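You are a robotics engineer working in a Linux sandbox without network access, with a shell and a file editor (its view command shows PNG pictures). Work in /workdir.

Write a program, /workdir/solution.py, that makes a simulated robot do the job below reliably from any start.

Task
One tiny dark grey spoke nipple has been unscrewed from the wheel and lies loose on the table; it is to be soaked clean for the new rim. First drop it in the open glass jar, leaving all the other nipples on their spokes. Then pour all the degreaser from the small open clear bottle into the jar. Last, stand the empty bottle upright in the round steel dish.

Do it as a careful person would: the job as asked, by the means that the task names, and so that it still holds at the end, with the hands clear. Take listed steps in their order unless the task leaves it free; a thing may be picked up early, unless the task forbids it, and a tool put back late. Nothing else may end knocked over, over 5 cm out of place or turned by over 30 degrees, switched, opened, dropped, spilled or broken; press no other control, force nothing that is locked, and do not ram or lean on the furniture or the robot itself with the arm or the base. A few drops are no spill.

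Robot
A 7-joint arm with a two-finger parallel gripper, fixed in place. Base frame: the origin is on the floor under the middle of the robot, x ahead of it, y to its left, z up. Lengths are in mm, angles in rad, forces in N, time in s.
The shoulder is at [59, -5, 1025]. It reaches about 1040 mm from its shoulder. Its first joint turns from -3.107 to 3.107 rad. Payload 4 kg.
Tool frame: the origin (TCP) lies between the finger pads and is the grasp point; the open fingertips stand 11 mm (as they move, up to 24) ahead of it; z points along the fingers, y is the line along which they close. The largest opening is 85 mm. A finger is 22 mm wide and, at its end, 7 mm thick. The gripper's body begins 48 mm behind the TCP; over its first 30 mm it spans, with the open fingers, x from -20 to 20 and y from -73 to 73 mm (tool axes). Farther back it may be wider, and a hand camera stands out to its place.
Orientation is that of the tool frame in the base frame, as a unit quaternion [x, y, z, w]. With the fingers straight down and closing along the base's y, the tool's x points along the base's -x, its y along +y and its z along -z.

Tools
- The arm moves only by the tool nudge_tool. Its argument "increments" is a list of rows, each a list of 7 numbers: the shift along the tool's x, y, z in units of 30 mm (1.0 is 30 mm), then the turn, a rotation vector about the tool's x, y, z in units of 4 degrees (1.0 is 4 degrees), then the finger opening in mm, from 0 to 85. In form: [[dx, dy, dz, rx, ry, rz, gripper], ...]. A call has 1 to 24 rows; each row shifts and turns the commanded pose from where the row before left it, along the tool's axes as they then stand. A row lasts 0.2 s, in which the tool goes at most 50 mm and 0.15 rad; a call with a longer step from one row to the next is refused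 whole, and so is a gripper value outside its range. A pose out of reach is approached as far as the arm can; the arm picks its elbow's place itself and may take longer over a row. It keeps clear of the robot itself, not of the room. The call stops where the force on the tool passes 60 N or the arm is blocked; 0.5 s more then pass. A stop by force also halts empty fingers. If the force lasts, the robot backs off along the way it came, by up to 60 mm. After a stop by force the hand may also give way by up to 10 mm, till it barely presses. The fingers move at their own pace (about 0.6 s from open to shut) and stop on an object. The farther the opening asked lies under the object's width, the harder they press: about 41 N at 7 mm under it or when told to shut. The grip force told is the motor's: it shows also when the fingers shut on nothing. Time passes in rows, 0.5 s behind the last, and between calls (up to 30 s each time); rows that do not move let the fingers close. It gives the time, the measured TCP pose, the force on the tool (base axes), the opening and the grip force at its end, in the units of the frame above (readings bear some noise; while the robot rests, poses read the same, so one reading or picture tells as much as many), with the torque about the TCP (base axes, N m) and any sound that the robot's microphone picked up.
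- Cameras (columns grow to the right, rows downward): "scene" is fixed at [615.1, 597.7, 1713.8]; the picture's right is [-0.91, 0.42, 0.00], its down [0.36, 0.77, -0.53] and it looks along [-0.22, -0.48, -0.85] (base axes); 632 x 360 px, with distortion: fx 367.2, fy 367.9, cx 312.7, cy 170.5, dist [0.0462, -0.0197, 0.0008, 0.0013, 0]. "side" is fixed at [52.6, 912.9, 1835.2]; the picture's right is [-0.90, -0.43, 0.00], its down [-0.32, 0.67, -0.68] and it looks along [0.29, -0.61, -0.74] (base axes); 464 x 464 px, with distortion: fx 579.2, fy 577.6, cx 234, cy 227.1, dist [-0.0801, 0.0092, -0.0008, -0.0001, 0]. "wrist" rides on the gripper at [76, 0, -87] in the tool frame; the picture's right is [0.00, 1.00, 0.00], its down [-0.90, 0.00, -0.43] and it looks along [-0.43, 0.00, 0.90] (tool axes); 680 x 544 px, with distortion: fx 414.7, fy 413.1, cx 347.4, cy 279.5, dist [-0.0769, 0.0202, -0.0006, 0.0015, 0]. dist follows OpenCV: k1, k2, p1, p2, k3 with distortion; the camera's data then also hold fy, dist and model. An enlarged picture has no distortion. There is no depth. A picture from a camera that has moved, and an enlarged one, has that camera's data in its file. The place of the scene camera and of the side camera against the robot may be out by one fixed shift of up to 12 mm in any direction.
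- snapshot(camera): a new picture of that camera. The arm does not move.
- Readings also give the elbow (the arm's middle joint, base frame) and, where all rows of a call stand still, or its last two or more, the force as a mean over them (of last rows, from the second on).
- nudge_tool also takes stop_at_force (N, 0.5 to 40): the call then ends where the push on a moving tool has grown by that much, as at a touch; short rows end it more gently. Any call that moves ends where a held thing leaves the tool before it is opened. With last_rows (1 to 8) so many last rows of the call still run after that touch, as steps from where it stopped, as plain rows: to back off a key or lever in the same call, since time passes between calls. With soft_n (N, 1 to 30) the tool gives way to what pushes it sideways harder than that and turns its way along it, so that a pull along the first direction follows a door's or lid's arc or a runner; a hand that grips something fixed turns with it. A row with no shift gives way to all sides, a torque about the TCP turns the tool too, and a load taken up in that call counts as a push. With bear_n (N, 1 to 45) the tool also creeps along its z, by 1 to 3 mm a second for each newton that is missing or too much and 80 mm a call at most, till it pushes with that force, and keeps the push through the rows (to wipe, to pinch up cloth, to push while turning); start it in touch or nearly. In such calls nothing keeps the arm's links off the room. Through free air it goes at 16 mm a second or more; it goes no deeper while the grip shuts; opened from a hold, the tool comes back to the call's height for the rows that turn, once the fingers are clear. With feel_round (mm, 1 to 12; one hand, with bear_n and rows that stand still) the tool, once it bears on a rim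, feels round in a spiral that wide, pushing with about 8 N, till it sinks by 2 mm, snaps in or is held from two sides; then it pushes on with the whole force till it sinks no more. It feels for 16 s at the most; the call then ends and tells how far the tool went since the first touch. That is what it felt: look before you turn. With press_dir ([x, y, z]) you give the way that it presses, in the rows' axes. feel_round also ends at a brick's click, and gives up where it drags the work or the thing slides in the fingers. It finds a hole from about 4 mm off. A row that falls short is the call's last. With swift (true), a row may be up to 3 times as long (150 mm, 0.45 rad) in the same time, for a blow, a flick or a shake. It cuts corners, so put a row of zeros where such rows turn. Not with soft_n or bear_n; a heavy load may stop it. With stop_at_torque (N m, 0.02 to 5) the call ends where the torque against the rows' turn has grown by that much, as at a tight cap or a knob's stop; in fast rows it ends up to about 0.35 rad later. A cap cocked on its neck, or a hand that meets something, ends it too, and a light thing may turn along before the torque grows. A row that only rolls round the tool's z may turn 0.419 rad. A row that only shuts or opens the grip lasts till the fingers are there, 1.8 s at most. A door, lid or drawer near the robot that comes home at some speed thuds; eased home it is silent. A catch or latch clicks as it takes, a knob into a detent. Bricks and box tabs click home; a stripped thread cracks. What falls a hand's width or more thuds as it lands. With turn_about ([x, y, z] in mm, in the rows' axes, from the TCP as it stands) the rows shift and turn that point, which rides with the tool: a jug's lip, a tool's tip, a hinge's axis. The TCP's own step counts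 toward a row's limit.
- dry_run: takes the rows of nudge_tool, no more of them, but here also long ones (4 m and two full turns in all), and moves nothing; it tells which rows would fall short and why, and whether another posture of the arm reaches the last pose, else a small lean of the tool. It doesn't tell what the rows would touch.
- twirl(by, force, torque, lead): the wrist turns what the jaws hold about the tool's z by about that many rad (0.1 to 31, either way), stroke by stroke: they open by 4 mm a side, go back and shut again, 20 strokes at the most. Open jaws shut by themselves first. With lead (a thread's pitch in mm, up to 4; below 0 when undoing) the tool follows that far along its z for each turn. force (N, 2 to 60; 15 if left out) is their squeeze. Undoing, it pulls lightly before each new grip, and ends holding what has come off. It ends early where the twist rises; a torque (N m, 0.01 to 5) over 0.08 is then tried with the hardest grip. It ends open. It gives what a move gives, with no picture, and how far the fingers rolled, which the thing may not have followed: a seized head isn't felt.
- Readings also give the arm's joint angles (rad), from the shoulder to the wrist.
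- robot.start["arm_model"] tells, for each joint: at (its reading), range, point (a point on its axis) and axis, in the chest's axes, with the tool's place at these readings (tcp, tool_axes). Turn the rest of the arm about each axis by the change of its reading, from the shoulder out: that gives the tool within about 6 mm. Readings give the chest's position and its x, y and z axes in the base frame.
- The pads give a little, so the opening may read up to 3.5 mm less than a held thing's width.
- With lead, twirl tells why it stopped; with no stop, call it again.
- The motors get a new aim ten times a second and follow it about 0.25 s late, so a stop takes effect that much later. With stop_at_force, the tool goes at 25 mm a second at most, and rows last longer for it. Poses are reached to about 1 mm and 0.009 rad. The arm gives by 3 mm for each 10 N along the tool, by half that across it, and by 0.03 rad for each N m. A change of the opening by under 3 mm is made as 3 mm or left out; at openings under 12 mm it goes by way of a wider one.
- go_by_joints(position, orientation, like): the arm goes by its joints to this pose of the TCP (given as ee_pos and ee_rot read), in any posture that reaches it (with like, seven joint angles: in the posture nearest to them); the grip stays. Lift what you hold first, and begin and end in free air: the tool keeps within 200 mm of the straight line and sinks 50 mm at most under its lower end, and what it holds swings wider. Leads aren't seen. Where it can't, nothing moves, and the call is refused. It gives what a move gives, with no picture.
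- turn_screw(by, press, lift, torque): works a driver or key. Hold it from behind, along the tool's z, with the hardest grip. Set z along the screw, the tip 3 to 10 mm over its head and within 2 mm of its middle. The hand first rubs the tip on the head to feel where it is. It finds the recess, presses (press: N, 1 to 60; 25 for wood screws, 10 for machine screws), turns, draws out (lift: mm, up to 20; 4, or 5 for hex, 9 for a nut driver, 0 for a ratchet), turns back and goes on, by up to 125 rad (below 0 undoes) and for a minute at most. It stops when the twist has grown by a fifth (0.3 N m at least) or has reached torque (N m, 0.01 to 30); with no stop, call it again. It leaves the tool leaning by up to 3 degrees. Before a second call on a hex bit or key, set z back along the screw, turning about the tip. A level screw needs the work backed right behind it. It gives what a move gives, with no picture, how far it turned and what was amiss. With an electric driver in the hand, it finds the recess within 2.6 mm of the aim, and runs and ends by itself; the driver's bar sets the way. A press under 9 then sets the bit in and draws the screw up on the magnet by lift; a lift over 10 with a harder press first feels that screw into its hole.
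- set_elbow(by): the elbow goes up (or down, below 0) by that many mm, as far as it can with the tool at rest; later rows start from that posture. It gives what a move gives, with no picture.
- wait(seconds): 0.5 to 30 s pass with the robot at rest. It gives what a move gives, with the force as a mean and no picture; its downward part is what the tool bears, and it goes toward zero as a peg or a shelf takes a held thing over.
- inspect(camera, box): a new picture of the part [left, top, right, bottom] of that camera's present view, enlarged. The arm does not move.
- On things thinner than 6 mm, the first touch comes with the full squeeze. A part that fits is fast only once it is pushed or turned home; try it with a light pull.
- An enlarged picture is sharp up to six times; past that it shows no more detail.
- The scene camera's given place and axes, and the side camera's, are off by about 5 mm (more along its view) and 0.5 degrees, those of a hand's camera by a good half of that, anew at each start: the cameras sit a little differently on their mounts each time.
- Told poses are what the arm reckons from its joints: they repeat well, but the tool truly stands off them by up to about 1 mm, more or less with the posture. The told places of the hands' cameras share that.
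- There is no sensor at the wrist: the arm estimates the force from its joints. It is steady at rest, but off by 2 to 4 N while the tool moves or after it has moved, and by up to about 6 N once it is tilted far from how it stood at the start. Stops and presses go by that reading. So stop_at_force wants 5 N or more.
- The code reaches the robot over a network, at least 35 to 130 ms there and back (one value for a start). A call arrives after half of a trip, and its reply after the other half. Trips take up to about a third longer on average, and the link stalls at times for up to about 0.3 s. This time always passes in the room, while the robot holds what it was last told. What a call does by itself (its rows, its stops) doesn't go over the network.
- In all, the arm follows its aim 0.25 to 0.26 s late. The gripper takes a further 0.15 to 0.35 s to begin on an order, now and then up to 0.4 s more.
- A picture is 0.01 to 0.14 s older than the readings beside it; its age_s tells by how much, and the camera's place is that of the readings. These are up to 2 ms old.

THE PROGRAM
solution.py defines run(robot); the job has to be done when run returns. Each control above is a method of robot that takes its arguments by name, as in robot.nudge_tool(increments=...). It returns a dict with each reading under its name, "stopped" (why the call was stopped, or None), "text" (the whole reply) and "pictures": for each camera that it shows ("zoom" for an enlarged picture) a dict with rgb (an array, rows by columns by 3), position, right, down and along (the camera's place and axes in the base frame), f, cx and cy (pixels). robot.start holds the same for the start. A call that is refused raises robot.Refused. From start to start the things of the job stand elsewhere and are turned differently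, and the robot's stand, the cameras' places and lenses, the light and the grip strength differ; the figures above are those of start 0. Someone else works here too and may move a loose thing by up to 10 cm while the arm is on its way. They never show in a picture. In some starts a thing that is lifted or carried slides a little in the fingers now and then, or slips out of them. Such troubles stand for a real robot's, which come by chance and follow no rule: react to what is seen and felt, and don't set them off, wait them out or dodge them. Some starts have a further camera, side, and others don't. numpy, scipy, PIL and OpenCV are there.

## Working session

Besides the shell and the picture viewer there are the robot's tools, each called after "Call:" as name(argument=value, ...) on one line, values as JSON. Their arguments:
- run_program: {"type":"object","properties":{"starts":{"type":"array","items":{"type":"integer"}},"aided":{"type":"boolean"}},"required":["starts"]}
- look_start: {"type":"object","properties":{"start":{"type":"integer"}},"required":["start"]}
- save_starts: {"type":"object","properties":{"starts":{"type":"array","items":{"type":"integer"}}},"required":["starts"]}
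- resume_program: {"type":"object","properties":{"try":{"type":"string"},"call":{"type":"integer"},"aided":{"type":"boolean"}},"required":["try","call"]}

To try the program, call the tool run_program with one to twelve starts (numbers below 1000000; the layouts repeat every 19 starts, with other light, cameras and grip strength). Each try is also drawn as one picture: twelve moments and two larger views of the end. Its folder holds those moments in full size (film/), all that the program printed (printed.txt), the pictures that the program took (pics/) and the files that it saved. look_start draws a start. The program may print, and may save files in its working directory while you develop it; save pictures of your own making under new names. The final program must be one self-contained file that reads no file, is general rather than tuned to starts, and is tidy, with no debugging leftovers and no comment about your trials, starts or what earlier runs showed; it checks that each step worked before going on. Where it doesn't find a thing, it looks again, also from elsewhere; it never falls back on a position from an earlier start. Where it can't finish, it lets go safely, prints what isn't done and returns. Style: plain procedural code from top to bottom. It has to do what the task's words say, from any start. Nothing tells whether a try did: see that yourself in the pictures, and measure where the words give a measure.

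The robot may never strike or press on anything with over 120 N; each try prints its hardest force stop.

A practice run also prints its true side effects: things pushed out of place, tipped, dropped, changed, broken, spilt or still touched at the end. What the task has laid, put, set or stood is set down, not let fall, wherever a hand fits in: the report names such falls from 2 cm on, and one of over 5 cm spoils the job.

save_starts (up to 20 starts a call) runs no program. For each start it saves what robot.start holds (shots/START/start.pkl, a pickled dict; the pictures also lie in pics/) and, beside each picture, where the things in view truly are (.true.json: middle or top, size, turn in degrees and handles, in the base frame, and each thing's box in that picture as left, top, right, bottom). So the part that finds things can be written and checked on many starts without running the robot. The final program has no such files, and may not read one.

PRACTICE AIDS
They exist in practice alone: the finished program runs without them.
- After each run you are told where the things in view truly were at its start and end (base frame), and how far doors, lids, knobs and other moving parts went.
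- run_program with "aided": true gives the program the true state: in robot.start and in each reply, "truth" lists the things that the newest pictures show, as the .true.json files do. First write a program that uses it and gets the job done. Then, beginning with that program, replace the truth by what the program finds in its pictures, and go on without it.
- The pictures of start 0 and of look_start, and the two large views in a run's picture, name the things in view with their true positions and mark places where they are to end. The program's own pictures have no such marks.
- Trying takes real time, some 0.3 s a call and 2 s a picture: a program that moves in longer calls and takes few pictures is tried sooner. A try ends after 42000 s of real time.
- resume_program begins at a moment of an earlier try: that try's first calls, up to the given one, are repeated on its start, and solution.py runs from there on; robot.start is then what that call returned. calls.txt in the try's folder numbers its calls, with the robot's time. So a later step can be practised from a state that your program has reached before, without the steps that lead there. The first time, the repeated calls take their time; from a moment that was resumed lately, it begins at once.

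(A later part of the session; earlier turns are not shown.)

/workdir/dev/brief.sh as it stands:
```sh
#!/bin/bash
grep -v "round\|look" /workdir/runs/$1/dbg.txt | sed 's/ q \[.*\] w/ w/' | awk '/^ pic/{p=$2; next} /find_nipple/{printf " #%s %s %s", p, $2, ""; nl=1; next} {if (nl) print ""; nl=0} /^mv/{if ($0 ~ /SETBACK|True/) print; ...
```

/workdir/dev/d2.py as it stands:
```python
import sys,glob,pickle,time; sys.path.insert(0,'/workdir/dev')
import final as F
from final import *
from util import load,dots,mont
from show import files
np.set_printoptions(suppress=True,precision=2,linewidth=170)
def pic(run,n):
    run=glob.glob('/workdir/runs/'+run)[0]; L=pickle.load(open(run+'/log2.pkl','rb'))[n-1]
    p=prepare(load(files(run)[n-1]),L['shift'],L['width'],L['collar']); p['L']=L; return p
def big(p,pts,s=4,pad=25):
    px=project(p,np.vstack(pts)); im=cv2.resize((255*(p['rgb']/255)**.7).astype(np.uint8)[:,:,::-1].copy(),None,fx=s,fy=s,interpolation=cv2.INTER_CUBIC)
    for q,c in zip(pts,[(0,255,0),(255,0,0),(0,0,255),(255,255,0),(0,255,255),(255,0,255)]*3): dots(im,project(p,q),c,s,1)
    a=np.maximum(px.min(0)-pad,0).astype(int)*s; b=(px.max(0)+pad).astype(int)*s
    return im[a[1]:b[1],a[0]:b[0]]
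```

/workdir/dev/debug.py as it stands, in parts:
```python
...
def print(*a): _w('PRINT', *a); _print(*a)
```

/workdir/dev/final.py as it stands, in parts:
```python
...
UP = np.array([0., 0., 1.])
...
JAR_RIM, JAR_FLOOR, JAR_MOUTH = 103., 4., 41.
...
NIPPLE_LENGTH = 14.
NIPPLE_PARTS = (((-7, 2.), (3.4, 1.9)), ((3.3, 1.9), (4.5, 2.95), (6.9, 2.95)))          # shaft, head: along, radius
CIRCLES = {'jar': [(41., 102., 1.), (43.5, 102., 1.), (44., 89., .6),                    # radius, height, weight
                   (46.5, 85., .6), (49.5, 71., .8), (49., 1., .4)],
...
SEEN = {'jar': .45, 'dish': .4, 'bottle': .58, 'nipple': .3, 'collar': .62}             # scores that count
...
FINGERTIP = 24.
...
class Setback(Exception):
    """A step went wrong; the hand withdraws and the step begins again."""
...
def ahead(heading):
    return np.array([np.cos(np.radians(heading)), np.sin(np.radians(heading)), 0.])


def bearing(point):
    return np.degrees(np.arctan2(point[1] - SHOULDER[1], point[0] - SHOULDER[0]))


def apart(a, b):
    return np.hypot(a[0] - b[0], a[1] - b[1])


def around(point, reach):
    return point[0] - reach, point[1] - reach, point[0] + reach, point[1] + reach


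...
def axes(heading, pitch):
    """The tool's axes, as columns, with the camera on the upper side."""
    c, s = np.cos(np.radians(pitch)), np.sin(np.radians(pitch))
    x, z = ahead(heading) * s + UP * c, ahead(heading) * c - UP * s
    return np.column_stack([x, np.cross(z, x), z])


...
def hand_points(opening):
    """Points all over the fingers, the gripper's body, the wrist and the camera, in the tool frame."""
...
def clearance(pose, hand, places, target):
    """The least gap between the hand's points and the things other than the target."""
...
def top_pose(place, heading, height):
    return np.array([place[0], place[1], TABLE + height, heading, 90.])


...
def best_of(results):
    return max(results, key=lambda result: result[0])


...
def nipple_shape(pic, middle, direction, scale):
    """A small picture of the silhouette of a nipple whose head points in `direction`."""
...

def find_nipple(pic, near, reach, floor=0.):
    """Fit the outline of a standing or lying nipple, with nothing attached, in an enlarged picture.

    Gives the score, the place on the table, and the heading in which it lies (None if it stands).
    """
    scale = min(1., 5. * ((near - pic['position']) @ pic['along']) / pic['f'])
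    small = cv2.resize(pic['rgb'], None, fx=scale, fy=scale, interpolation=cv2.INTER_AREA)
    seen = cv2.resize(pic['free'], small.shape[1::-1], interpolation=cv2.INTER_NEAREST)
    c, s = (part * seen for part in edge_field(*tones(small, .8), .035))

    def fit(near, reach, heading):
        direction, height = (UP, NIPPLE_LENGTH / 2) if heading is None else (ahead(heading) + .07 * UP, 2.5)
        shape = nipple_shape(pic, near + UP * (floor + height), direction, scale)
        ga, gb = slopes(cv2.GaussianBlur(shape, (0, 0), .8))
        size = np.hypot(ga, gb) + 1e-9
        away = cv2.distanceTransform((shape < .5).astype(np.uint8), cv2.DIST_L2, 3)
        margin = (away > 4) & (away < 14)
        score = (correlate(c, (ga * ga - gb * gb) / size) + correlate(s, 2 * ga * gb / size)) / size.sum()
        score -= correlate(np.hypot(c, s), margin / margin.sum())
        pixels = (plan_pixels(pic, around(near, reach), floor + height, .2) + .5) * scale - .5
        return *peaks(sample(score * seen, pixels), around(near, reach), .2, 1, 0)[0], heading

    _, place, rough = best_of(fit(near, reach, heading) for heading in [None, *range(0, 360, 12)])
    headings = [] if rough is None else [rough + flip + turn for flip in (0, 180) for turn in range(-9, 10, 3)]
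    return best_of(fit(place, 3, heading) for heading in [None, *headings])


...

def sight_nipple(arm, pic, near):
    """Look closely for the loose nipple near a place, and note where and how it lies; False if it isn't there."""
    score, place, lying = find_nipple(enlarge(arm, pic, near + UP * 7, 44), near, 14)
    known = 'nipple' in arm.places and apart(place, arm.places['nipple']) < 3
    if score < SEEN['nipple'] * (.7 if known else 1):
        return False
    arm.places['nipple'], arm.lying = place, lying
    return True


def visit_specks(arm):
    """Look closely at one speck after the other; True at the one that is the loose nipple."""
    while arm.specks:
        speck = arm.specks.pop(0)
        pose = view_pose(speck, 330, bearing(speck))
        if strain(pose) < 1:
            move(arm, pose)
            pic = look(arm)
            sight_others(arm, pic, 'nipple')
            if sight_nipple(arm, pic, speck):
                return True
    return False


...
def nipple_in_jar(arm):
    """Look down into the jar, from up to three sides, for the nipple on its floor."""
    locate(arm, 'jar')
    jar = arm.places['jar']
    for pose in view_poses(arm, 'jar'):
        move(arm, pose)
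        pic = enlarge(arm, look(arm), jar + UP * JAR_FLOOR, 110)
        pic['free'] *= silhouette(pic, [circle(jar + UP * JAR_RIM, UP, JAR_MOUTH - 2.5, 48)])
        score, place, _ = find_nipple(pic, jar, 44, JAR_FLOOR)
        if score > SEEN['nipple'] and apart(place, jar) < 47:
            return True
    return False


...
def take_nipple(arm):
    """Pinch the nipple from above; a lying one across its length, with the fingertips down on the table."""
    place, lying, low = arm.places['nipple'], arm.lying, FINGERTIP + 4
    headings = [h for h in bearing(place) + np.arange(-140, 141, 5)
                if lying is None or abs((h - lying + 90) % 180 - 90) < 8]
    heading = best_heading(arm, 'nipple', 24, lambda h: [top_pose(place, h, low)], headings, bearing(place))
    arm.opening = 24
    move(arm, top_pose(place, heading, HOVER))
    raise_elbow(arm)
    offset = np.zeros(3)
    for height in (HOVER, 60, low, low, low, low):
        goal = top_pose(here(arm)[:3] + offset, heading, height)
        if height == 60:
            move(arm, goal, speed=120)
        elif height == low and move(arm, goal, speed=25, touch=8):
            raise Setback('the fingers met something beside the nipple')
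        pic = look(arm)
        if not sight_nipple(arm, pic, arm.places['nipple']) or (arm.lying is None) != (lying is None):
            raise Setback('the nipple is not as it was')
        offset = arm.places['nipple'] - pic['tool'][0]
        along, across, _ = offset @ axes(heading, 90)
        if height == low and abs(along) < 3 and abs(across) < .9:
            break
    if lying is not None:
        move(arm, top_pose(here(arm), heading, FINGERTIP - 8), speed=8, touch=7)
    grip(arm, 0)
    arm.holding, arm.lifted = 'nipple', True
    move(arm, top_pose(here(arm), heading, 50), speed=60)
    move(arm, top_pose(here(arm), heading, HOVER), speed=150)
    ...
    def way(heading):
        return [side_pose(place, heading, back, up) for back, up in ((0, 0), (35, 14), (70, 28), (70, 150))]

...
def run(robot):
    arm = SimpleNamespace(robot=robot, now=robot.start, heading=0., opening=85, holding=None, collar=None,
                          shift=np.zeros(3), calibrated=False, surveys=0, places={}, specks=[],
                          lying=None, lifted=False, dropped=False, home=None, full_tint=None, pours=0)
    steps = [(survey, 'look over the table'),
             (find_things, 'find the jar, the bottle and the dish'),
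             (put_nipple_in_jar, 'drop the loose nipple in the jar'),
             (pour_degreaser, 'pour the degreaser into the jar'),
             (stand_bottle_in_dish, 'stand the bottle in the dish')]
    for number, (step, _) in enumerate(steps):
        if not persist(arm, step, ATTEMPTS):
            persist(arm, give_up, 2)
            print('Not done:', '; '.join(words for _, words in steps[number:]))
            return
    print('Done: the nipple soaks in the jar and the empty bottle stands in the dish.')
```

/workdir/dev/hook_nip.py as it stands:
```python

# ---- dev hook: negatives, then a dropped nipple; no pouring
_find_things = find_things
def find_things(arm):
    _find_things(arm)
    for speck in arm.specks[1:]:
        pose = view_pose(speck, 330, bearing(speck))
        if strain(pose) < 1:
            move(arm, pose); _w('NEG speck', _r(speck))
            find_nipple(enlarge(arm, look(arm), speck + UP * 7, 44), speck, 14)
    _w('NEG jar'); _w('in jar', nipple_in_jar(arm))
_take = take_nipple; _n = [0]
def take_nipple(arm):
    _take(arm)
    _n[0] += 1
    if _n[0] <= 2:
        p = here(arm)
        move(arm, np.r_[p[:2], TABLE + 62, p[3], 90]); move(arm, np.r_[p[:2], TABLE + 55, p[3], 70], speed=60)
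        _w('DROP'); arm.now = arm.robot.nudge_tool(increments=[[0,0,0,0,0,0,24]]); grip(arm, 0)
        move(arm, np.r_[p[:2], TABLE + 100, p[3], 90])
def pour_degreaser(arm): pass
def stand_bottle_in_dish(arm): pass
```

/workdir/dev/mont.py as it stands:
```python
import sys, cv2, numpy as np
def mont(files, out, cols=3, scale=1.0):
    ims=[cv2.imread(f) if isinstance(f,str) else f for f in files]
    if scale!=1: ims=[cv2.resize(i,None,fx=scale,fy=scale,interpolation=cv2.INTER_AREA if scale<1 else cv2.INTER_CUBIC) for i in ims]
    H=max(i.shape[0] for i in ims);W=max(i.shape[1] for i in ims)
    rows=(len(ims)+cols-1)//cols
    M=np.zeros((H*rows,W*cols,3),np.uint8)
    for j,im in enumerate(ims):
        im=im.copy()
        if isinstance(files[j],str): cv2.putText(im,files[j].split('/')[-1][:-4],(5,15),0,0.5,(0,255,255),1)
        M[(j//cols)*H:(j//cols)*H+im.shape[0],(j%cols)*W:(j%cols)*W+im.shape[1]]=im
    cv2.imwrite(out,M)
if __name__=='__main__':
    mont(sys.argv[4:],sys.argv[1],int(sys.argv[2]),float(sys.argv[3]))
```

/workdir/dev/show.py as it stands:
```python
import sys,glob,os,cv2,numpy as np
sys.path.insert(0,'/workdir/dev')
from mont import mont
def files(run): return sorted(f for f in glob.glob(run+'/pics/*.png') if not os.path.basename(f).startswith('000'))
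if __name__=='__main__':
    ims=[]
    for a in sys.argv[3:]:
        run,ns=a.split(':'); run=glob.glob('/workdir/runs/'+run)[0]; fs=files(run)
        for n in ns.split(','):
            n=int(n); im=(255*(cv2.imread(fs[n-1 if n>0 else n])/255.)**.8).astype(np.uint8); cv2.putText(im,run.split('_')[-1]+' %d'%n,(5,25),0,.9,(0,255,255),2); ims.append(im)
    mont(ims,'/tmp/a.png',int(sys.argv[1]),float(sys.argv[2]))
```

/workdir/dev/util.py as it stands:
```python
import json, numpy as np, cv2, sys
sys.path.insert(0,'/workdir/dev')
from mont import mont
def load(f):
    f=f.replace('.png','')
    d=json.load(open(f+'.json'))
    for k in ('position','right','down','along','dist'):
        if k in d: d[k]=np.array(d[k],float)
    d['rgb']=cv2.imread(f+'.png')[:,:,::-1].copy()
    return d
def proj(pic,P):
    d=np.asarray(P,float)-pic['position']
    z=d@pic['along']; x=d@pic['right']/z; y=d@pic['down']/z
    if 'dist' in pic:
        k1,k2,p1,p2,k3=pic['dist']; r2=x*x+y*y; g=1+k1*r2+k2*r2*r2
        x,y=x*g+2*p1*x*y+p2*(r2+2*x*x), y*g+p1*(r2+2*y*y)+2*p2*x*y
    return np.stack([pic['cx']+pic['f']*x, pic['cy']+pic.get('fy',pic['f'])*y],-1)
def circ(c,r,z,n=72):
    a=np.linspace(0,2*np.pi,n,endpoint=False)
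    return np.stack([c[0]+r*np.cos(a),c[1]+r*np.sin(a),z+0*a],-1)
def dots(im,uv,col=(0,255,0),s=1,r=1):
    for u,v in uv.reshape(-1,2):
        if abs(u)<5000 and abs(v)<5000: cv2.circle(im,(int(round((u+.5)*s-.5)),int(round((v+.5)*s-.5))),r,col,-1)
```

```bash
cd /workdir; ls runs | tail -20; for r in 016_start59 016_start50 016_start43; do echo == $r; dev/brief.sh $r; done
```

```text
012_start29
013_start20
013_start21
013_start30
013_start31
013_start32
013_start33
013_start34
013_start35
013_start36
013_start37
014_start38
014_start39
014_start50
014_start51
015_start38
016_start38
016_start43
016_start50
016_start59
== 016_start59
NEG speck [832,173,750]
 #11 (0.0999,[829.8,176.2,750],144) 
NEG speck [824,-45,750]
 #13 (-0.0178,[827.2,-49.6,750],96) 
NEG jar
 #16 (0.213,[543.1,119.7,750],18) 
 #18 (0.156,[553.5,125.7,750],33) 
 #20 (0.146,[496.5,122.5,750],321) 
in jar False
 #22 (0.648,[458.2,373.8,750],None) 
 #24 (0.508,[458,374,750],None) 
 #26 (0.505,[458,373.8,750],None) 
 #28 (0.487,[457.8,374,750],None) 
grip 0 5.1
DROP
grip 0 0.0
grip 24 23.9
mv [457.9,372.6,850,43.2,90] e1.2 t86 w 23.9 SETBACK the nipple is not in the fingers 
PRINT put nipple in jar: the nipple is not in the fingers
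 #32 (0.523,[454.5,373.9,750],207) 
 #34 (0.469,[454.7,373.7,750],207) 
 #36 (0.454,[454.1,374.1,750],210) 
 #38 (0.375,[456.3,374.9,750],210) 
mv [454.3,373.7,766,33.5,90] e8.2 t110 w 23.9 True [-0.5,0.7,0.5]
grip 0 6.1
DROP
grip 0 0.0
grip 24 23.9
mv [454.4,373.5,850,33.7,90] e0.9 t125 w 23.9 SETBACK the nipple is not in the fingers 
PRINT put nipple in jar: the nipple is not in the fingers
 #42 (0.565,[461.8,379.5,750],210) 
 #44 (0.513,[461.8,379.5,750],210) 
 #46 (0.298,[462,379.9,750],None) 
PRINT put nipple in jar: the nipple is not as it was
 #50 (0.566,[461.8,379.5,750],210) 
 #52 (0.509,[462,379.3,750],210) 
 #54 (0.276,[462,380.1,750],None) 
PRINT put nipple in jar: the nipple is not as it was
 #58 (0.573,[461.6,379.5,750],210) 
 #60 (0.515,[461.6,379.5,750],210) 
 #62 (0.289,[462,379.9,750],None) 
PRINT put nipple in jar: the nipple is not as it was
 #66 (0.556,[462,379.3,750],210) 
 #68 (0.512,[461.8,379.1,750],210) 
 #70 (0.301,[462.2,379.9,750],None) 
PRINT put nipple in jar: the nipple is not as it was
 #74 (0.564,[461.8,379.3,750],210) 
 #76 (0.517,[462,379.5,750],210) 
 #78 (0.296,[462.2,379.9,750],None) 
PRINT put nipple in jar: the nipple is not as it was
PRINT Not done: drop the loose nipple in the jar; pour the degreaser into the jar; stand the bottle in the dish
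== 016_start50
NEG speck [406,-275,750]
 #11 (0.0734,[411.2,-264.4,750],438) 
NEG speck [852,182,750]
 #13 (0.13,[851,177.6,750],123) 
NEG jar
 #16 (0.115,[468.5,67,750],63) 
 #18 (0.14,[462.9,60.4,750],84) 
 #20 (0.0754,[470.9,70.8,750],60) 
in jar False
 #22 (0.663,[613.6,77.2,750],None) 
 #24 (0.519,[614.2,78.4,750],None) 
 #26 (0.526,[613.2,78.6,750],None) 
 #28 (0.424,[613,78.8,750],None) 
grip 0 5.3
DROP
grip 0 0.0
grip 24 24.0
mv [614.1,78.6,850,48.1,90] e0.8 t87 w 24.0 SETBACK the nipple is not in the fingers 
PRINT put nipple in jar: the nipple is not in the fingers
 #32 (0.415,[611.5,77.3,750],216) 
 #34 (0.43,[611.7,78.1,750],216) 
 #36 (0.42,[610.9,78.5,750],216) 
 #38 (0.272,[610.3,78.5,750],216) 
 #40 (0.268,[610.9,78.7,750],216) 
mv [610.7,78.6,766,43,90] e8.0 t114 w 24.0 True [-1.2,-0.2,0.7]
grip 0 5.5
DROP
grip 0 0.0
grip 24 24.0
mv [610.3,78.3,850,43.1,90] e0.7 t130 w 24.0 SETBACK the nipple is not in the fingers 
PRINT put nipple in jar: the nipple is not in the fingers
 #44 (0.49,[605.6,76.9,750],222) 
 #46 (0.454,[606.4,77.5,750],222) 
 #48 (0.434,[605,77.7,750],222) 
 #50 (0.195,[604.8,77.9,750],222) 
PRINT put nipple in jar: the nipple is not as it was
 #54 (0.482,[605.6,76.9,750],222) 
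 #56 (0.446,[606,77.9,750],222) 
 #58 (0.432,[605.2,78.3,750],222) 
 #60 (0.185,[604.8,78.1,750],222) 
PRINT put nipple in jar: the nipple is not as it was
 #64 (0.496,[605.6,76.9,750],222) 
 #66 (0.438,[606.2,77.5,750],222) 
 #68 (0.431,[605.2,77.9,750],222) 
 #70 (0.156,[604.6,78.1,750],222) 
PRINT put nipple in jar: the nipple is not as it was
 #74 (0.466,[605.6,76.9,750],222) 
 #76 (0.475,[606.2,77.5,750],222) 
 #78 (0.433,[605.2,77.9,750],222) 
 #80 (0.199,[605,78.1,750],222) 
PRINT put nipple in jar: the nipple is not as it was
 #84 (0.472,[605.8,77.1,750],222) 
 #86 (0.453,[606.2,77.7,750],222) 
 #88 (0.434,[605.2,78.1,750],222) 
 #90 (0.212,[604.8,78.1,750],222) 
mv [606,77.5,766,48,90] e8.1 t251 w 24.0 True [-0.4,0.8,1.4]
grip 0 5.5
grip 20 20.0
 #95 (0.407,[476.7,43.6,750],12) 
PRINT Done: the nipple soaks in the jar and the empty bottle stands in the dish.
== 016_start43
NEG speck [781,173,750]
 #11 (0.079,[778.6,176,750],144) 
NEG speck [824,123,750]
 #13 (0.112,[827,118.2,750],288) 
NEG speck [842,219,750]
 #15 (0.0936,[843.6,232.8,750],522) 
NEG jar
 #18 (0.114,[466.3,125,750],243) 
 #20 (0.126,[464.5,119,750],78) 
 #22 (0.0934,[468.5,130.4,750],234) 
in jar False
 #24 (0.403,[397.4,132.8,750],None) 
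 #26 (0.403,[397.2,134,750],None) 
 #28 (0.452,[396.8,133.6,750],None) 
 #30 (0.41,[396.8,133.6,750],None) 
grip 0 5.4
DROP
grip 0 0.0
grip 24 24.1
mv [398.6,134.3,850,136.5,90] e0.9 t91 w 24.1 SETBACK the nipple is not in the fingers 
PRINT put nipple in jar: the nipple is not in the fingers
 #34 (0.337,[397.8,151.2,750],66) 
PRINT put nipple in jar: there is no room for the hand at the nipple
 #38 (0.343,[398.2,151.4,750],66) 
PRINT put nipple in jar: there is no room for the hand at the nipple
 #42 (0.354,[397.8,151.6,750],66) 
PRINT put nipple in jar: there is no room for the hand at the nipple
 #46 (0.324,[398.2,151.2,750],66) 
PRINT put nipple in jar: there is no room for the hand at the nipple
 #50 (0.357,[398.2,151.4,750],66) 
PRINT put nipple in jar: there is no room for the hand at the nipple
 #54 (0.334,[397.8,151.2,750],66) 
PRINT put nipple in jar: there is no room for the hand at the nipple
PRINT Not done: drop the loose nipple in the jar; pour the degreaser into the jar; stand the bottle in the dish
```

```bash
cd /workdir; python3 dev/show.py 4 .55 '016_start59:42,44,46,38' '016_start50:44,46,48,50' '016_start43:34,24,26,30'
```

```text
(no output)
```

View /tmp/a.png

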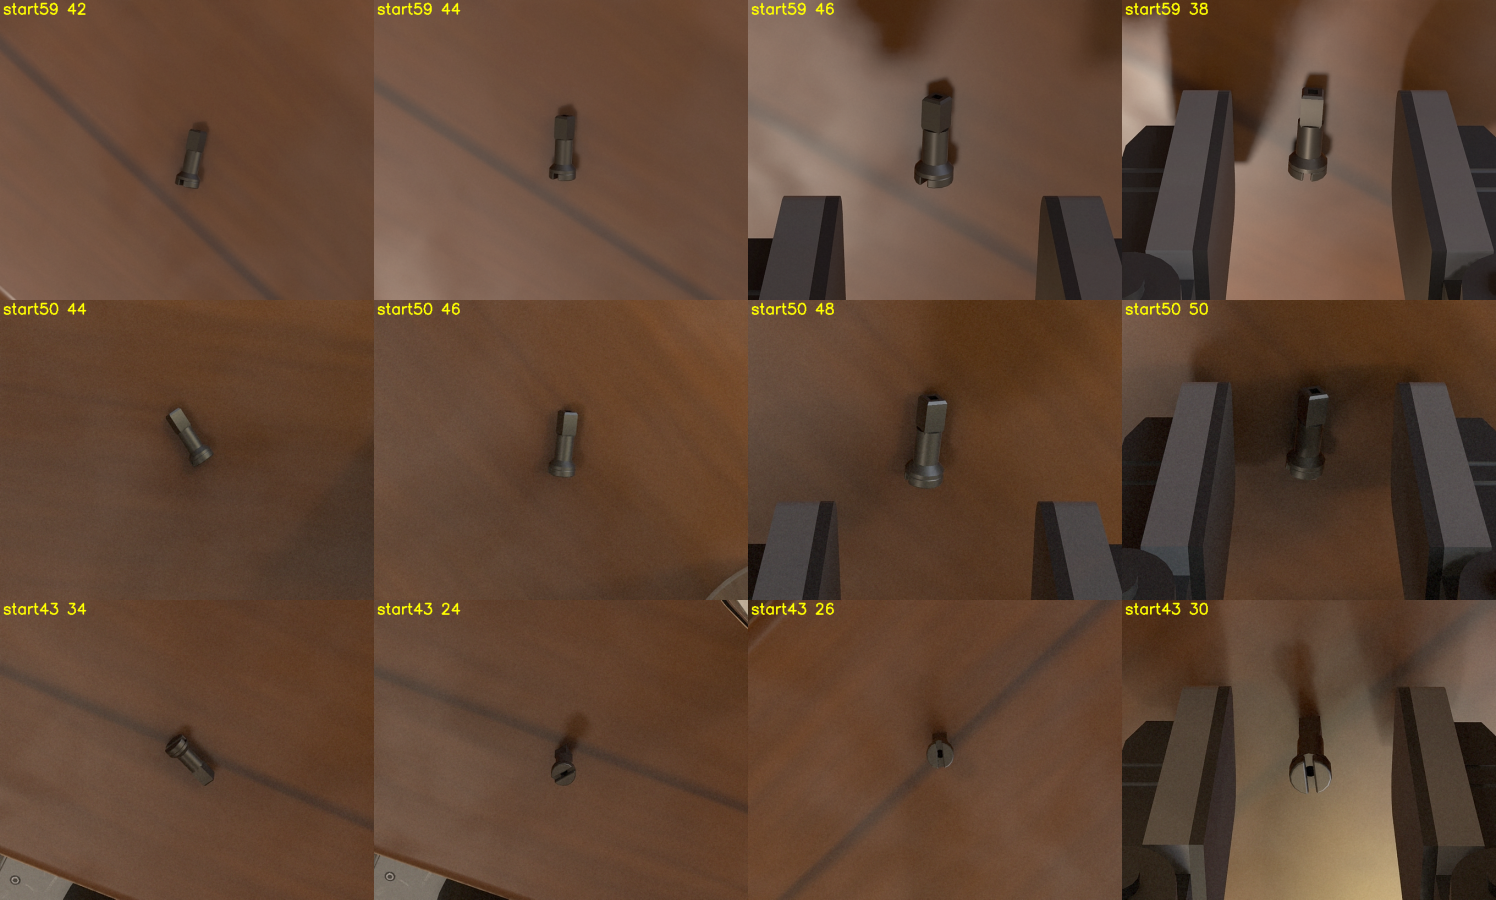

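```bash
cd /workdir; cp dev/final.py dev/final_v3.py; python3 - <<'E'
p='dev/final.py'; s=open(p).read()
def rep(a,b):
    global s
    assert s.count(a)==1,(s.count(a),a); s=s.replace(a,b)
rep("""CIRCLES = {'jar'""","""ANY_WAY = [None, *range(0, 360, 12)]         # the nipple stands (None), or lies with its head in a heading
CIRCLES = {'jar'""")
rep("def find_nipple(pic, near, reach, floor=0.):","def find_nipple(pic, near, reach, floor, ways):")
rep("""    Gives the score, the place on the table, and the heading in which it lies (None if it stands).
""","""    Gives the score, the place on the table, and the way it lies, which is close to one of `ways`.
""")
rep("""    _, place, rough = best_of(fit(near, reach, heading) for heading in [None, *range(0, 360, 12)])
    headings = [] if rough is None else [rough + flip + turn for flip in (0, 180) for turn in range(-9, 10, 3)]
    return best_of(fit(place, 3, heading) for heading in [None, *headings])
""","""    _, place, rough = best_of(fit(near, reach, heading) for heading in ways)
    finer = [] if rough is None else [rough + flip + turn for flip in (0, 180) for turn in range(-9, 10, 3)]
    return best_of(fit(place, 3, heading) for heading in ways[:1] + finer)
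""")
rep('''def sight_nipple(arm, pic, near):''','''def sight_nipple(arm, pic, near, ways):''')
rep("""near + UP * 7, 44), near, 14)
    known = 'nipple' in arm.places and apart(place, arm.places['nipple']) < 3
    if score < SEEN['nipple'] * (.7 if known else 1):""","""near + UP * 7, 44), near, 14, 0., ways)
    known = 'nipple' in arm.places and apart(place, arm.places['nipple']) < 3
    if score < SEEN['nipple'] * (.6 if known else 1):""")
rep("sight_nipple(arm, pic, speck)","sight_nipple(arm, pic, speck, ANY_WAY)")
rep("find_nipple(pic, jar, 44, JAR_FLOOR)","find_nipple(pic, jar, 44, JAR_FLOOR, ANY_WAY)")
rep("""    headings = [h for h in bearing(place) + np.arange(-140, 141, 5)
                if lying is None or abs((h - lying + 90) % 180 - 90) < 8]
""","""    headings = list(bearing(place) + np.arange(-140, 141, 5))
    if lying is not None:
        roomy = [h for h in headings if clearance(top_pose(place, h, low), hand_points(24), arm.places, 'nipple') > 6]
        headings = sorted(roomy or headings, key=lambda h: abs((h - lying + 90) % 180 - 90))[:4]
""")
rep("""        if not sight_nipple(arm, pic, arm.places['nipple']) or (arm.lying is None) != (lying is None):
            raise Setback('the nipple is not as it was')
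        offset = arm.places['nipple'] - pic['tool'][0]
""","""        if not sight_nipple(arm, pic, arm.places['nipple'], [lying]) and height > low:
            raise Setback('the nipple is not as it was')
        offset = arm.places['nipple'] - pic['tool'][0]
""")
open(p,'w').write(s)
E
sed -i 's/speck, 14)$/speck, 14, 0., ANY_WAY)/' dev/hook_nip.py
cat > /tmp/t1.py <<'E'
import sys; sys.path.insert(0,'/workdir/dev')
from d2 import *
for run,n,near,l in (('016_start59',46,(461.8,379.5),210),('016_start59',44,(461.8,379.5),210),('016_start59',38,(454.1,374.1),210),('016_start50',50,(605,77.7),222),('016_start50',70,(605,77.7),222),('016_start43',34,(398,151),66)):
    p=pic(run,n); print(run,n,find_nipple(p,np.array([*near,750.]),14,0.,[l]), find_nipple(p,np.array([*near,750.]),14,0.,ANY_WAY))
E
python3 /tmp/t1.py
```

```text
016_start59 46 (0.47740066051483154, array([461.2, 379.3, 750. ]), 210) (0.2982873320579529, array([462. , 379.9, 750. ]), None)
016_start59 44 (0.512771725654602, array([461.8, 379.5, 750. ]), 210) (0.512771725654602, array([461.8, 379.5, 750. ]), 210)
016_start59 38 (0.38402774930000305, array([454.1, 373.9, 750. ]), 210) (0.37528911232948303, array([456.3, 374.9, 750. ]), 210)
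016_start50 50 (0.1911814659833908, array([604.8,  77.9, 750. ]), 222) (0.1950707733631134, array([604.8,  77.9, 750. ]), 222)
016_start50 70 (0.15112227201461792, array([604.6,  78.1, 750. ]), 222) (0.15988954901695251, array([604.6,  78.1, 750. ]), 222)
016_start43 34 (0.3342391848564148, array([397.8, 151.2, 750. ]), 66) (0.3342391848564148, array([397.8, 151.2, 750. ]), 66)
```

```bash
cd /workdir; cat dev/final.py dev/debug.py dev/hook_nip.py > solution.py; python3 -m pyflakes dev/final.py 2>/dev/null; echo built
```

```text
built
```

Call:
run_program(starts=[43,50,59,60])

```text
start 43: the program ran to its end; ended at 199 s after 130 calls; force stops 0; side effects: none; picture: runs/017_start43/film.png
truly, at the start (base frame, mm): spoke nipple middle [397.0, 133.0, 757.0], turned -128.0 degrees; glass jar middle [508.0, 105.0, 801.0], turned -59.0 degrees; bottle of degreaser middle [632.0, -160.0, 829.0], turned -29.0 degrees; nipple dish top [480.0, 424.0, 764.0], turned -8.0 degrees
truly, at the end (base frame, mm): spoke nipple middle [517.0, 78.0, 757.0], turned 32.0 degrees; glass jar middle [508.0, 105.0, 801.0], turned -59.0 degrees; bottle of degreaser middle [632.0, -160.0, 829.0], turned -29.0 degrees; nipple dish top [480.0, 424.0, 764.0], turned -8.0 degrees; spoke 6 anticlockwise of the valve hole middle [805.0, 309.0, 867.0], turned to -0.0 degrees (shut 0.0, open 25.0); spoke 5 anticlockwise of the valve hole middle [774.0, 342.0, 842.0], turned to 0.0 degrees (shut 0.0, open 25.0); spoke 8 anticlockwise of the valve hole middle [818.0, 299.0, 868.0], turned to 0.0 degrees (shut 0.0, open 25.0); spoke 7 anticlockwise of the valve hole middle [814.0, 292.0, 842.0], turned to 0.0 degrees (shut 0.0, open 25.0); steel parts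 dish middle [480.0, 424.0, 771.0], turned -8.0 degrees; spoke 3 anticlockwise of the valve hole middle [771.0, 358.0, 842.0], turned to -0.0 degrees (shut 0.0, open 25.0); spoke 4 anticlockwise of the valve hole middle [778.0, 367.0, 867.0], turned to -0.0 degrees (shut 0.0, open 25.0); spoke 9 anticlockwise of the valve hole middle [828.0, 284.0, 836.0], turned to 0.0 degrees (shut 0.0, open 25.0); spoke 2 anticlockwise of the valve hole middle [777.0, 383.0, 862.0], turned to -0.0 degrees (shut 0.0, open 25.0); flat screwdriver middle [781.0, -158.0, 760.0], turned -14.0 degrees; spoke 10 anticlockwise of the valve hole middle [878.0, 283.0, 850.0], turned to 0.0 degrees (shut 0.0, open 25.0)
truly, parts that move: kitchen scale tare button slides from 0 (shut) to 2 (open) mm: -0 at the start, -0 to -0 on the way, -0 at the end; spoke 6 anticlockwise of the valve hole turns from 0 (shut) to 25 (open) degrees: -0 at the start, -0 to -0 on the way, -0 at the end; spoke 8 anticlockwise of the valve hole turns from 0 (shut) to 25 (open) degrees: 0 at the start, 0 to 0 on the way, 0 at the end; spoke 7 anticlockwise of the valve hole turns from 0 (shut) to 25 (open) degrees: 0 at the start, 0 to 0 on the way, 0 at the end; spoke 5 anticlockwise of the valve hole turns from 0 (shut) to 25 (open) degrees: 0 at the start, 0 to 0 on the way, 0 at the end; spoke 4 anticlockwise of the valve hole turns from 0 (shut) to 25 (open) degrees: -0 at the start, -0 to -0 on the way, -0 at the end; spoke 9 anticlockwise of the valve hole turns from 0 (shut) to 25 (open) degrees: 0 at the start, 0 to 0 on the way, 0 at the end; spoke 3 anticlockwise of the valve hole turns from 0 (shut) to 25 (open) degrees: -0 at the start, -0 to -0 on the way, -0 at the end
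put nipple in jar: the nipple is not in the fingers
put nipple in jar: the nipple is not in the fingers
Done: the nipple soaks in the jar and the empty bottle stands in the dish.

start 50: the program ran to its end; ended at 173 s after 123 calls; force stops 0; side effects: none; picture: runs/017_start50/film.png
truly, at the start (base frame, mm): glass jar middle [506.0, 51.0, 801.0], turned -6.0 degrees; bottle of degreaser middle [611.0, 2.0, 829.0], turned 180.0 degrees; nipple dish top [584.0, 447.0, 764.0], turned -90.0 degrees
truly, at the end (base frame, mm): spoke nipple middle [492.0, 50.0, 757.0], turned -89.0 degrees; glass jar middle [506.0, 51.0, 801.0], turned -6.0 degrees; bottle of degreaser middle [611.0, 2.0, 829.0], turned 179.0 degrees; nipple dish top [584.0, 447.0, 764.0], turned -90.0 degrees
truly, parts that move: spoke 4 anticlockwise of the valve hole turns from 0 (shut) to 25 (open) degrees: -0 at the start, -0 to -0 on the way, -0 at the end; spoke 2 anticlockwise of the valve hole turns from 0 (shut) to 25 (open) degrees: -0 at the start, -0 to -0 on the way, -0 at the end; spoke 3 anticlockwise of the valve hole turns from 0 (shut) to 25 (open) degrees: -0 at the start, -0 to -0 on the way, -0 at the end; spoke 5 anticlockwise of the valve hole turns from 0 (shut) to 25 (open) degrees: 0 at the start, 0 to 0 on the way, 0 at the end; spoke 6 anticlockwise of the valve hole turns from 0 (shut) to 25 (open) degrees: -0 at the start, -0 to -0 on the way, -0 at the end; spoke 8 anticlockwise of the valve hole turns from 0 (shut) to 25 (open) degrees: 0 at the start, 0 to 0 on the way, 0 at the end; spoke 1 anticlockwise of the valve hole turns from 0 (shut) to 25 (open) degrees: -0 at the start, -0 to -0 on the way, -0 at the end; spoke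 27 anticlockwise of the valve hole turns from 0 (shut) to 25 (open) degrees: -0 at the start, -0 to -0 on the way, -0 at the end
put nipple in jar: the nipple is not in the fingers
put nipple in jar: the nipple is not in the fingers
Done: the nipple soaks in the jar and the empty bottle stands in the dish.

start 59: the program ran to its end; ended at 164 s after 123 calls; force stops 0; side effects: none; picture: runs/017_start59/film.png
truly, at the start (base frame, mm): spoke nipple middle [458.0, 374.0, 757.0], turned 120.0 degrees; glass jar middle [527.0, 162.0, 801.0], turned -156.0 degrees; bottle of degreaser middle [468.0, -217.0, 829.0], turned 133.0 degrees; nipple dish top [521.0, 518.0, 764.0], turned 154.0 degrees
truly, at the end (base frame, mm): spoke nipple middle [508.0, 145.0, 757.0], turned -110.0 degrees; glass jar middle [527.0, 162.0, 801.0], turned -156.0 degrees; bottle of degreaser middle [468.0, -217.0, 829.0], turned 133.0 degrees; nipple dish top [521.0, 518.0, 764.0], turned 154.0 degrees; spoke 5 anticlockwise of the valve hole middle [824.0, 342.0, 842.0], turned to 0.0 degrees (shut 0.0, open 25.0); spoke 6 anticlockwise of the valve hole middle [855.0, 309.0, 867.0], turned to -0.0 degrees (shut 0.0, open 25.0); spoke 3 anticlockwise of the valve hole middle [821.0, 358.0, 842.0], turned to -0.0 degrees (shut 0.0, open 25.0); spoke 4 anticlockwise of the valve hole middle [828.0, 367.0, 867.0], turned to -0.0 degrees (shut 0.0, open 25.0); spoke 8 anticlockwise of the valve hole middle [868.0, 299.0, 868.0], turned to 0.0 degrees (shut 0.0, open 25.0); spoke 7 anticlockwise of the valve hole middle [864.0, 292.0, 842.0], turned to 0.0 degrees (shut 0.0, open 25.0); spoke 2 anticlockwise of the valve hole middle [827.0, 383.0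, 862.0], turned to -0.0 degrees (shut 0.0, open 25.0); spoke 9 anticlockwise of the valve hole middle [878.0, 284.0, 836.0], turned to 0.0 degrees (shut 0.0, open 25.0); steel parts dish middle [521.0, 518.0, 771.0], turned 154.0 degrees; spoke 1 anticlockwise of the valve hole middle [833.0, 419.0, 825.0], turned to -0.0 degrees (shut 0.0, open 25.0)
truly, parts that move: spoke 4 anticlockwise of the valve hole turns from 0 (shut) to 25 (open) degrees: -0 at the start, -0 to -0 on the way, -0 at the end; spoke 2 anticlockwise of the valve hole turns from 0 (shut) to 25 (open) degrees: -0 at the start, -0 to -0 on the way, -0 at the end; spoke 3 anticlockwise of the valve hole turns from 0 (shut) to 25 (open) degrees: -0 at the start, -0 to -0 on the way, -0 at the end; spoke 5 anticlockwise of the valve hole turns from 0 (shut) to 25 (open) degrees: 0 at the start, 0 to 0 on the way, 0 at the end; spoke 6 anticlockwise of the valve hole turns from 0 (shut) to 25 (open) degrees: -0 at the start, -0 to -0 on the way, -0 at the end; spoke 8 anticlockwise of the valve hole turns from 0 (shut) to 25 (open) degrees: 0 at the start, 0 to 0 on the way, 0 at the end; spoke 1 anticlockwise of the valve hole turns from 0 (shut) to 25 (open) degrees: -0 at the start, -0 to -0 on the way, -0 at the end; spoke 7 anticlockwise of the valve hole turns from 0 (shut) to 25 (open) degrees: 0 at the start, 0 to 0 on the way, 0 at the end
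put nipple in jar: the nipple is not in the fingers
put nipple in jar: the nipple is not in the fingers
Done: the nipple soaks in the jar and the empty bottle stands in the dish.

start 60: the program ran to its end; ended at 189 s after 145 calls; force stops 0; side effects: none; picture: runs/017_start60/film.png
truly, at the start (base frame, mm): spoke nipple middle [420.0, 119.0, 757.0], turned -60.0 degrees; glass jar middle [552.0, -98.0, 801.0], turned 3.0 degrees; bottle of degreaser middle [643.0, -285.0, 829.0], turned 3.0 degrees; nipple dish top [466.0, 510.0, 764.0], turned -98.0 degrees
truly, at the end (base frame, mm): spoke nipple middle [555.0, -99.0, 761.0], turned 169.0 degrees; glass jar middle [552.0, -98.0, 801.0], turned 3.0 degrees; bottle of degreaser middle [643.0, -285.0, 829.0], turned 3.0 degrees; nipple dish top [466.0, 510.0, 764.0], turned -98.0 degrees; flat screwdriver middle [830.0, -208.0, 760.0], turned -14.0 degrees; spanner middle [735.0, -350.0, 754.0], turned -78.0 degrees; axle nut middle [840.0, -285.0, 754.0], turned -90.0 degrees
truly, parts that move: spoke 6 anticlockwise of the valve hole turns from 0 (shut) to 25 (open) degrees: -0 at the start, -0 to -0 on the way, -0 at the end; spoke 8 anticlockwise of the valve hole turns from 0 (shut) to 25 (open) degrees: 0 at the start, 0 to 0 on the way, 0 at the end; spoke 4 anticlockwise of the valve hole turns from 0 (shut) to 25 (open) degrees: -0 at the start, -0 to -0 on the way, -0 at the end; spoke 5 anticlockwise of the valve hole turns from 0 (shut) to 25 (open) degrees: 0 at the start, 0 to 0 on the way, 0 at the end; spoke 3 anticlockwise of the valve hole turns from 0 (shut) to 25 (open) degrees: -0 at the start, -0 to -0 on the way, -0 at the end; spoke 7 anticlockwise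 of the valve hole turns from 0 (shut) to 25 (open) degrees: 0 at the start, 0 to 0 on the way, 0 at the end; spoke 2 anticlockwise of the valve hole turns from 0 (shut) to 25 (open) degrees: -0 at the start, -0 to -0 on the way, -0 at the end; spoke 9 anticlockwise of the valve hole turns from 0 (shut) to 25 (open) degrees: 0 at the start, 0 to 0 on the way, 0 at the end
put nipple in jar: the nipple is not in the fingers
put nipple in jar: the nipple is not in the fingers
put nipple in jar: the nipple is not as it was
put nipple in jar: the nipple is not as it was
Done: the nipple soaks in the jar and the empty bottle stands in the dish.
```

```bash
cd /workdir; dev/brief.sh 017_start60; dev/brief.sh 017_start43 | tail -22
```

```text
NEG speck [831,121,750]
 #11 (0.0796,[818.2,112.4,750],309) 
NEG speck [840,209,750]
 #13 (0.129,[848.2,209.4,750],None) 
NEG jar
 #16 (0.173,[509.8,-77.8,750],69) 
 #18 (0.113,[507.2,-82.1,750],435) 
 #20 (0.192,[579.5,-53.5,750],303) 
in jar False
 #22 (0.555,[419.6,118.4,750],None) 
 #24 (0.542,[419.6,118.4,750],None) 
 #26 (0.566,[419.2,118.4,750],None) 
 #28 (0.497,[419.4,118.4,750],None) 
grip 0 5.7
DROP
grip 0 0.0
grip 24 23.9
mv [419.7,118.4,850,18.3,90] e0.5 t84 w 23.9 SETBACK the nipple is not in the fingers 
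PRINT put nipple in jar: the nipple is not in the fingers
 #32 (0.446,[418.5,114.7,750],213) 
 #34 (0.523,[418.3,114.9,750],213) 
 #36 (0.466,[417.9,114.7,750],213) 
 #38 (0.347,[418.1,114.9,750],213) 
mv [418.4,114.1,766,27.7,90] e7.8 t107 w 23.9 True [-0.7,0.3,0.9]
grip 0 5.7
DROP
grip 0 0.0
grip 24 23.9
mv [418.4,113.4,850,27.8,90] e0.8 t123 w 23.9 SETBACK the nipple is not in the fingers 
PRINT put nipple in jar: the nipple is not in the fingers
 #42 (0.303,[423.8,123.9,750],18) 
 #44 (0.179,[423.6,124.1,750],18) 
PRINT put nipple in jar: the nipple is not as it was
 #48 (0.308,[423.6,123.9,750],18) 
 #50 (0.178,[423.8,123.9,750],21) 
PRINT put nipple in jar: the nipple is not as it was
 #54 (0.305,[423.8,123.9,750],18) 
 #56 (0.186,[423.6,124.1,750],18) 
 #58 (0.344,[423.6,124.1,750],18) 
 #60 (0.42,[424,124.3,750],18) 
mv [424,124,766,18.8,90] e8.0 t170 w 23.9 True [0.1,0.6,0.9]
grip 0 3.0
grip 20 20.1
 #65 (0.313,[555,-99.9,750],None) 
PRINT Done: the nipple soaks in the jar and the empty bottle stands in the dish.
mv [397.7,134.3,850,136.5,90] e1.1 t91 w 24.1 SETBACK the nipple is not in the fingers 
PRINT put nipple in jar: the nipple is not in the fingers
 #34 (0.436,[401.2,143.1,750],21) 
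 #36 (0.33,[401.2,144.9,750],21) 
 #38 (0.221,[401.2,144.5,750],21) 
 #40 (0.189,[401.2,143.9,750],21) 
mv [401.3,144.6,766,157.8,90] e7.7 t125 w 24.1 True [2.3,1,-0.6]
grip 0 5.4
DROP
grip 0 0.0
grip 24 24.1
mv [401.6,143.7,850,157.5,90] e0.4 t142 w 24.1 SETBACK the nipple is not in the fingers 
PRINT put nipple in jar: the nipple is not in the fingers
 #44 (0.336,[392.3,146.3,750],330) 
 #46 (0.385,[392.7,147.9,750],330) 
 #48 (0.389,[392.3,147.5,750],330) 
 #50 (0.455,[392.3,147.1,750],330) 
mv [392.7,146.9,766,143.8,90] e7.7 t174 w 24.1 True [0.9,1.4,1]
grip 0 5.4
grip 20 20.1
 #55 (0.388,[516.5,78,750],300) 
PRINT Done: the nipple soaks in the jar and the empty bottle stands in the dish.
```

```bash
cd /workdir; python3 dev/show.py 4 .55 '017_start60:42,44,58,65' '017_start43:34,36,38,40'
```

```text
(no output)
```

View /tmp/a.png

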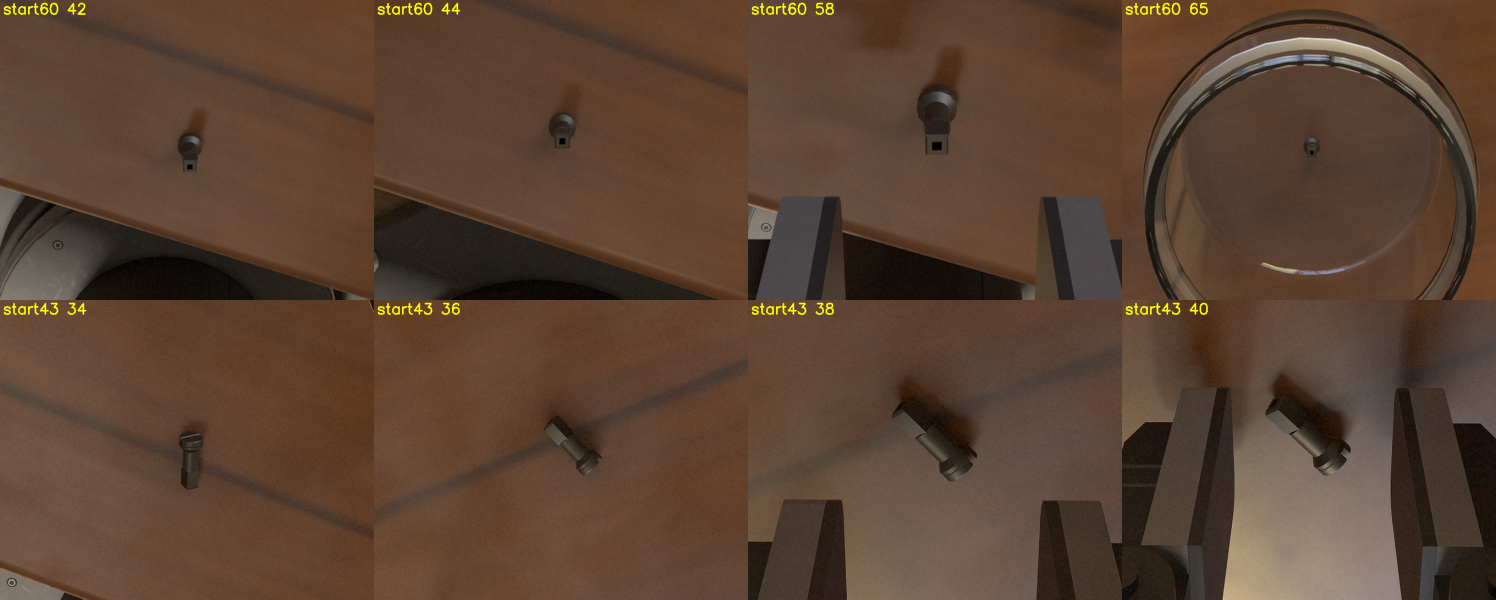

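```bash
cd /workdir; python3 - <<'E'
p='dev/final.py'; s=open(p).read()
def rep(a,b):
    global s
    assert s.count(a)==1,(s.count(a),a); s=s.replace(a,b)
rep("""ANY_WAY = [None, *range(0, 360, 12)]         # the nipple stands (None), or lies with its head in a heading
""","""LYING = -4.                                  # the nipple's head points in a way: (heading, pitch)
ANY_WAY = [(0, -90.), (0, 90.), *((heading, LYING) for heading in range(0, 360, 12))]
""")
rep("""    Gives the score, the place on the table, and the way it lies, which is close to one of `ways`.
""","""    Gives the score, the place on the table, and the way its head points, which is close to one of `ways`.
""")
rep("""    def fit(near, reach, heading):
        direction, height = (UP, NIPPLE_LENGTH / 2) if heading is None else (ahead(heading) + .07 * UP, 2.5)
        shape = nipple_shape(pic, near + UP * (floor + height), direction, scale)
""","""    def fit(near, reach, way):
        height = floor + (2.5 if way[1] == LYING else NIPPLE_LENGTH / 2)
        shape = nipple_shape(pic, near + UP * height, axes(*way)[:, 2], scale)
""")
rep("""around(near, reach), floor + height, .2)""","""around(near, reach), height, .2)""")
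rep(""".2, 1, 0)[0], heading
""",""".2, 1, 0)[0], way
""")
rep("""    _, place, rough = best_of(fit(near, reach, heading) for heading in ways)
    finer = [] if rough is None else [rough + flip + turn for flip in (0, 180) for turn in range(-9, 10, 3)]
    return best_of(fit(place, 3, heading) for heading in ways[:1] + finer)
""","""    _, place, (heading, pitch) = best_of(fit(near, reach, way) for way in ways)
    finer = [(heading + flip + turn, pitch) for flip in (0, 180) for turn in range(-9, 10, 3) if pitch == LYING]
    return best_of(fit(place, 3, way) for way in ways[:2] + finer)
""")
rep("""    score, place, lying = find_nipple(enlarge""","""    score, place, way = find_nipple(enlarge""")
rep("""    arm.places['nipple'], arm.lying = place, lying
""","""    arm.places['nipple'], arm.way = place, way
""")
rep("""    place, lying, low = arm.places['nipple'], arm.lying, FINGERTIP + 4
""","""    place, way, low = arm.places['nipple'], arm.way, FINGERTIP + 4
""")
rep("""    if lying is not None:
        roomy""","""    if way[1] == LYING:
        roomy""")
rep("abs((h - lying + 90) % 180 - 90))[:4]","abs((h - way[0] + 90) % 180 - 90))[:4]")
rep("arm.places['nipple'], [lying])","arm.places['nipple'], [way])")
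rep("""    if lying is not None:
        move""","""    if way[1] == LYING:
        move""")
rep("lying=None, lifted","way=None, lifted")
open(p,'w').write(s)
E
grep -n "lying" dev/final.py
cat > /tmp/t1.py <<'E'
import sys; sys.path.insert(0,'/workdir/dev')
from d2 import *
for run,n,near in (('016_start59',46,(461.8,379.5)),('016_start59',44,(461.8,379.5)),('016_start59',22,(458,374)),('016_start59',28,(458,374)),('016_start50',44,(605,77.7)),('016_start43',34,(398,151)),('016_start43',24,(397,133)),('016_start43',26,(397,133)),
   ('017_start60',42,(424,124)),('017_start60',44,(424,124)),('017_start60',58,(424,124)),('017_start60',60,(424,124)),('017_start60',11,(831,121)),('017_start60',13,(840,209))):
    p=pic(run,n); t=time.time(); print(run,n,find_nipple(p,np.array([*near,750.]),14,0.,ANY_WAY),round(time.time()-t,1))
E
python3 /tmp/t1.py
```

```text
383:    """Fit the outline of a standing or lying nipple, with nothing attached, in an enlarged picture.
736:    """Pinch the nipple from above; a lying one across its length, with the fingertips down on the table."""
016_start59 46 (0.2982873320579529, array([462. , 379.9, 750. ]), (0, -90.0)) 0.4
016_start59 44 (0.519601047039032, array([461.8, 379.5, 750. ]), (210, -4.0)) 0.8
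016_start59 22 (0.6433107852935791, array([458.2, 373.8, 750. ]), (0, -90.0)) 0.6
016_start59 28 (0.48541131615638733, array([457.8, 374. , 750. ]), (0, -90.0)) 0.3
016_start50 44 (0.4687648415565491, array([605.6,  76.9, 750. ]), (222, -4.0)) 0.9
016_start43 34 (0.335467129945755, array([397.8, 151.2, 750. ]), (66, -4.0)) 0.9
016_start43 24 (0.40624141693115234, array([397.2, 132.8, 750. ]), (0, -90.0)) 0.6
016_start43 26 (0.403136670589447, array([397.2, 134. , 750. ]), (0, -90.0)) 0.6
017_start60 42 (0.4862072169780731, array([428.6, 125.6, 750. ]), (0, 90.0)) 0.6
017_start60 44 (0.5116890072822571, array([428. , 125.6, 750. ]), (0, 90.0)) 0.6
017_start60 58 (0.5067464113235474, array([428.4, 125.6, 750. ]), (0, 90.0)) 0.3
017_start60 60 (0.4546012580394745, array([428.2, 125.6, 750. ]), (0, 90.0)) 0.3
017_start60 11 (0.0797509253025055, array([818.2, 112.4, 750. ]), (309, -4.0)) 0.8
017_start60 13 (0.12858666479587555, array([848.2, 209.4, 750. ]), (0, -90.0)) 0.6
```

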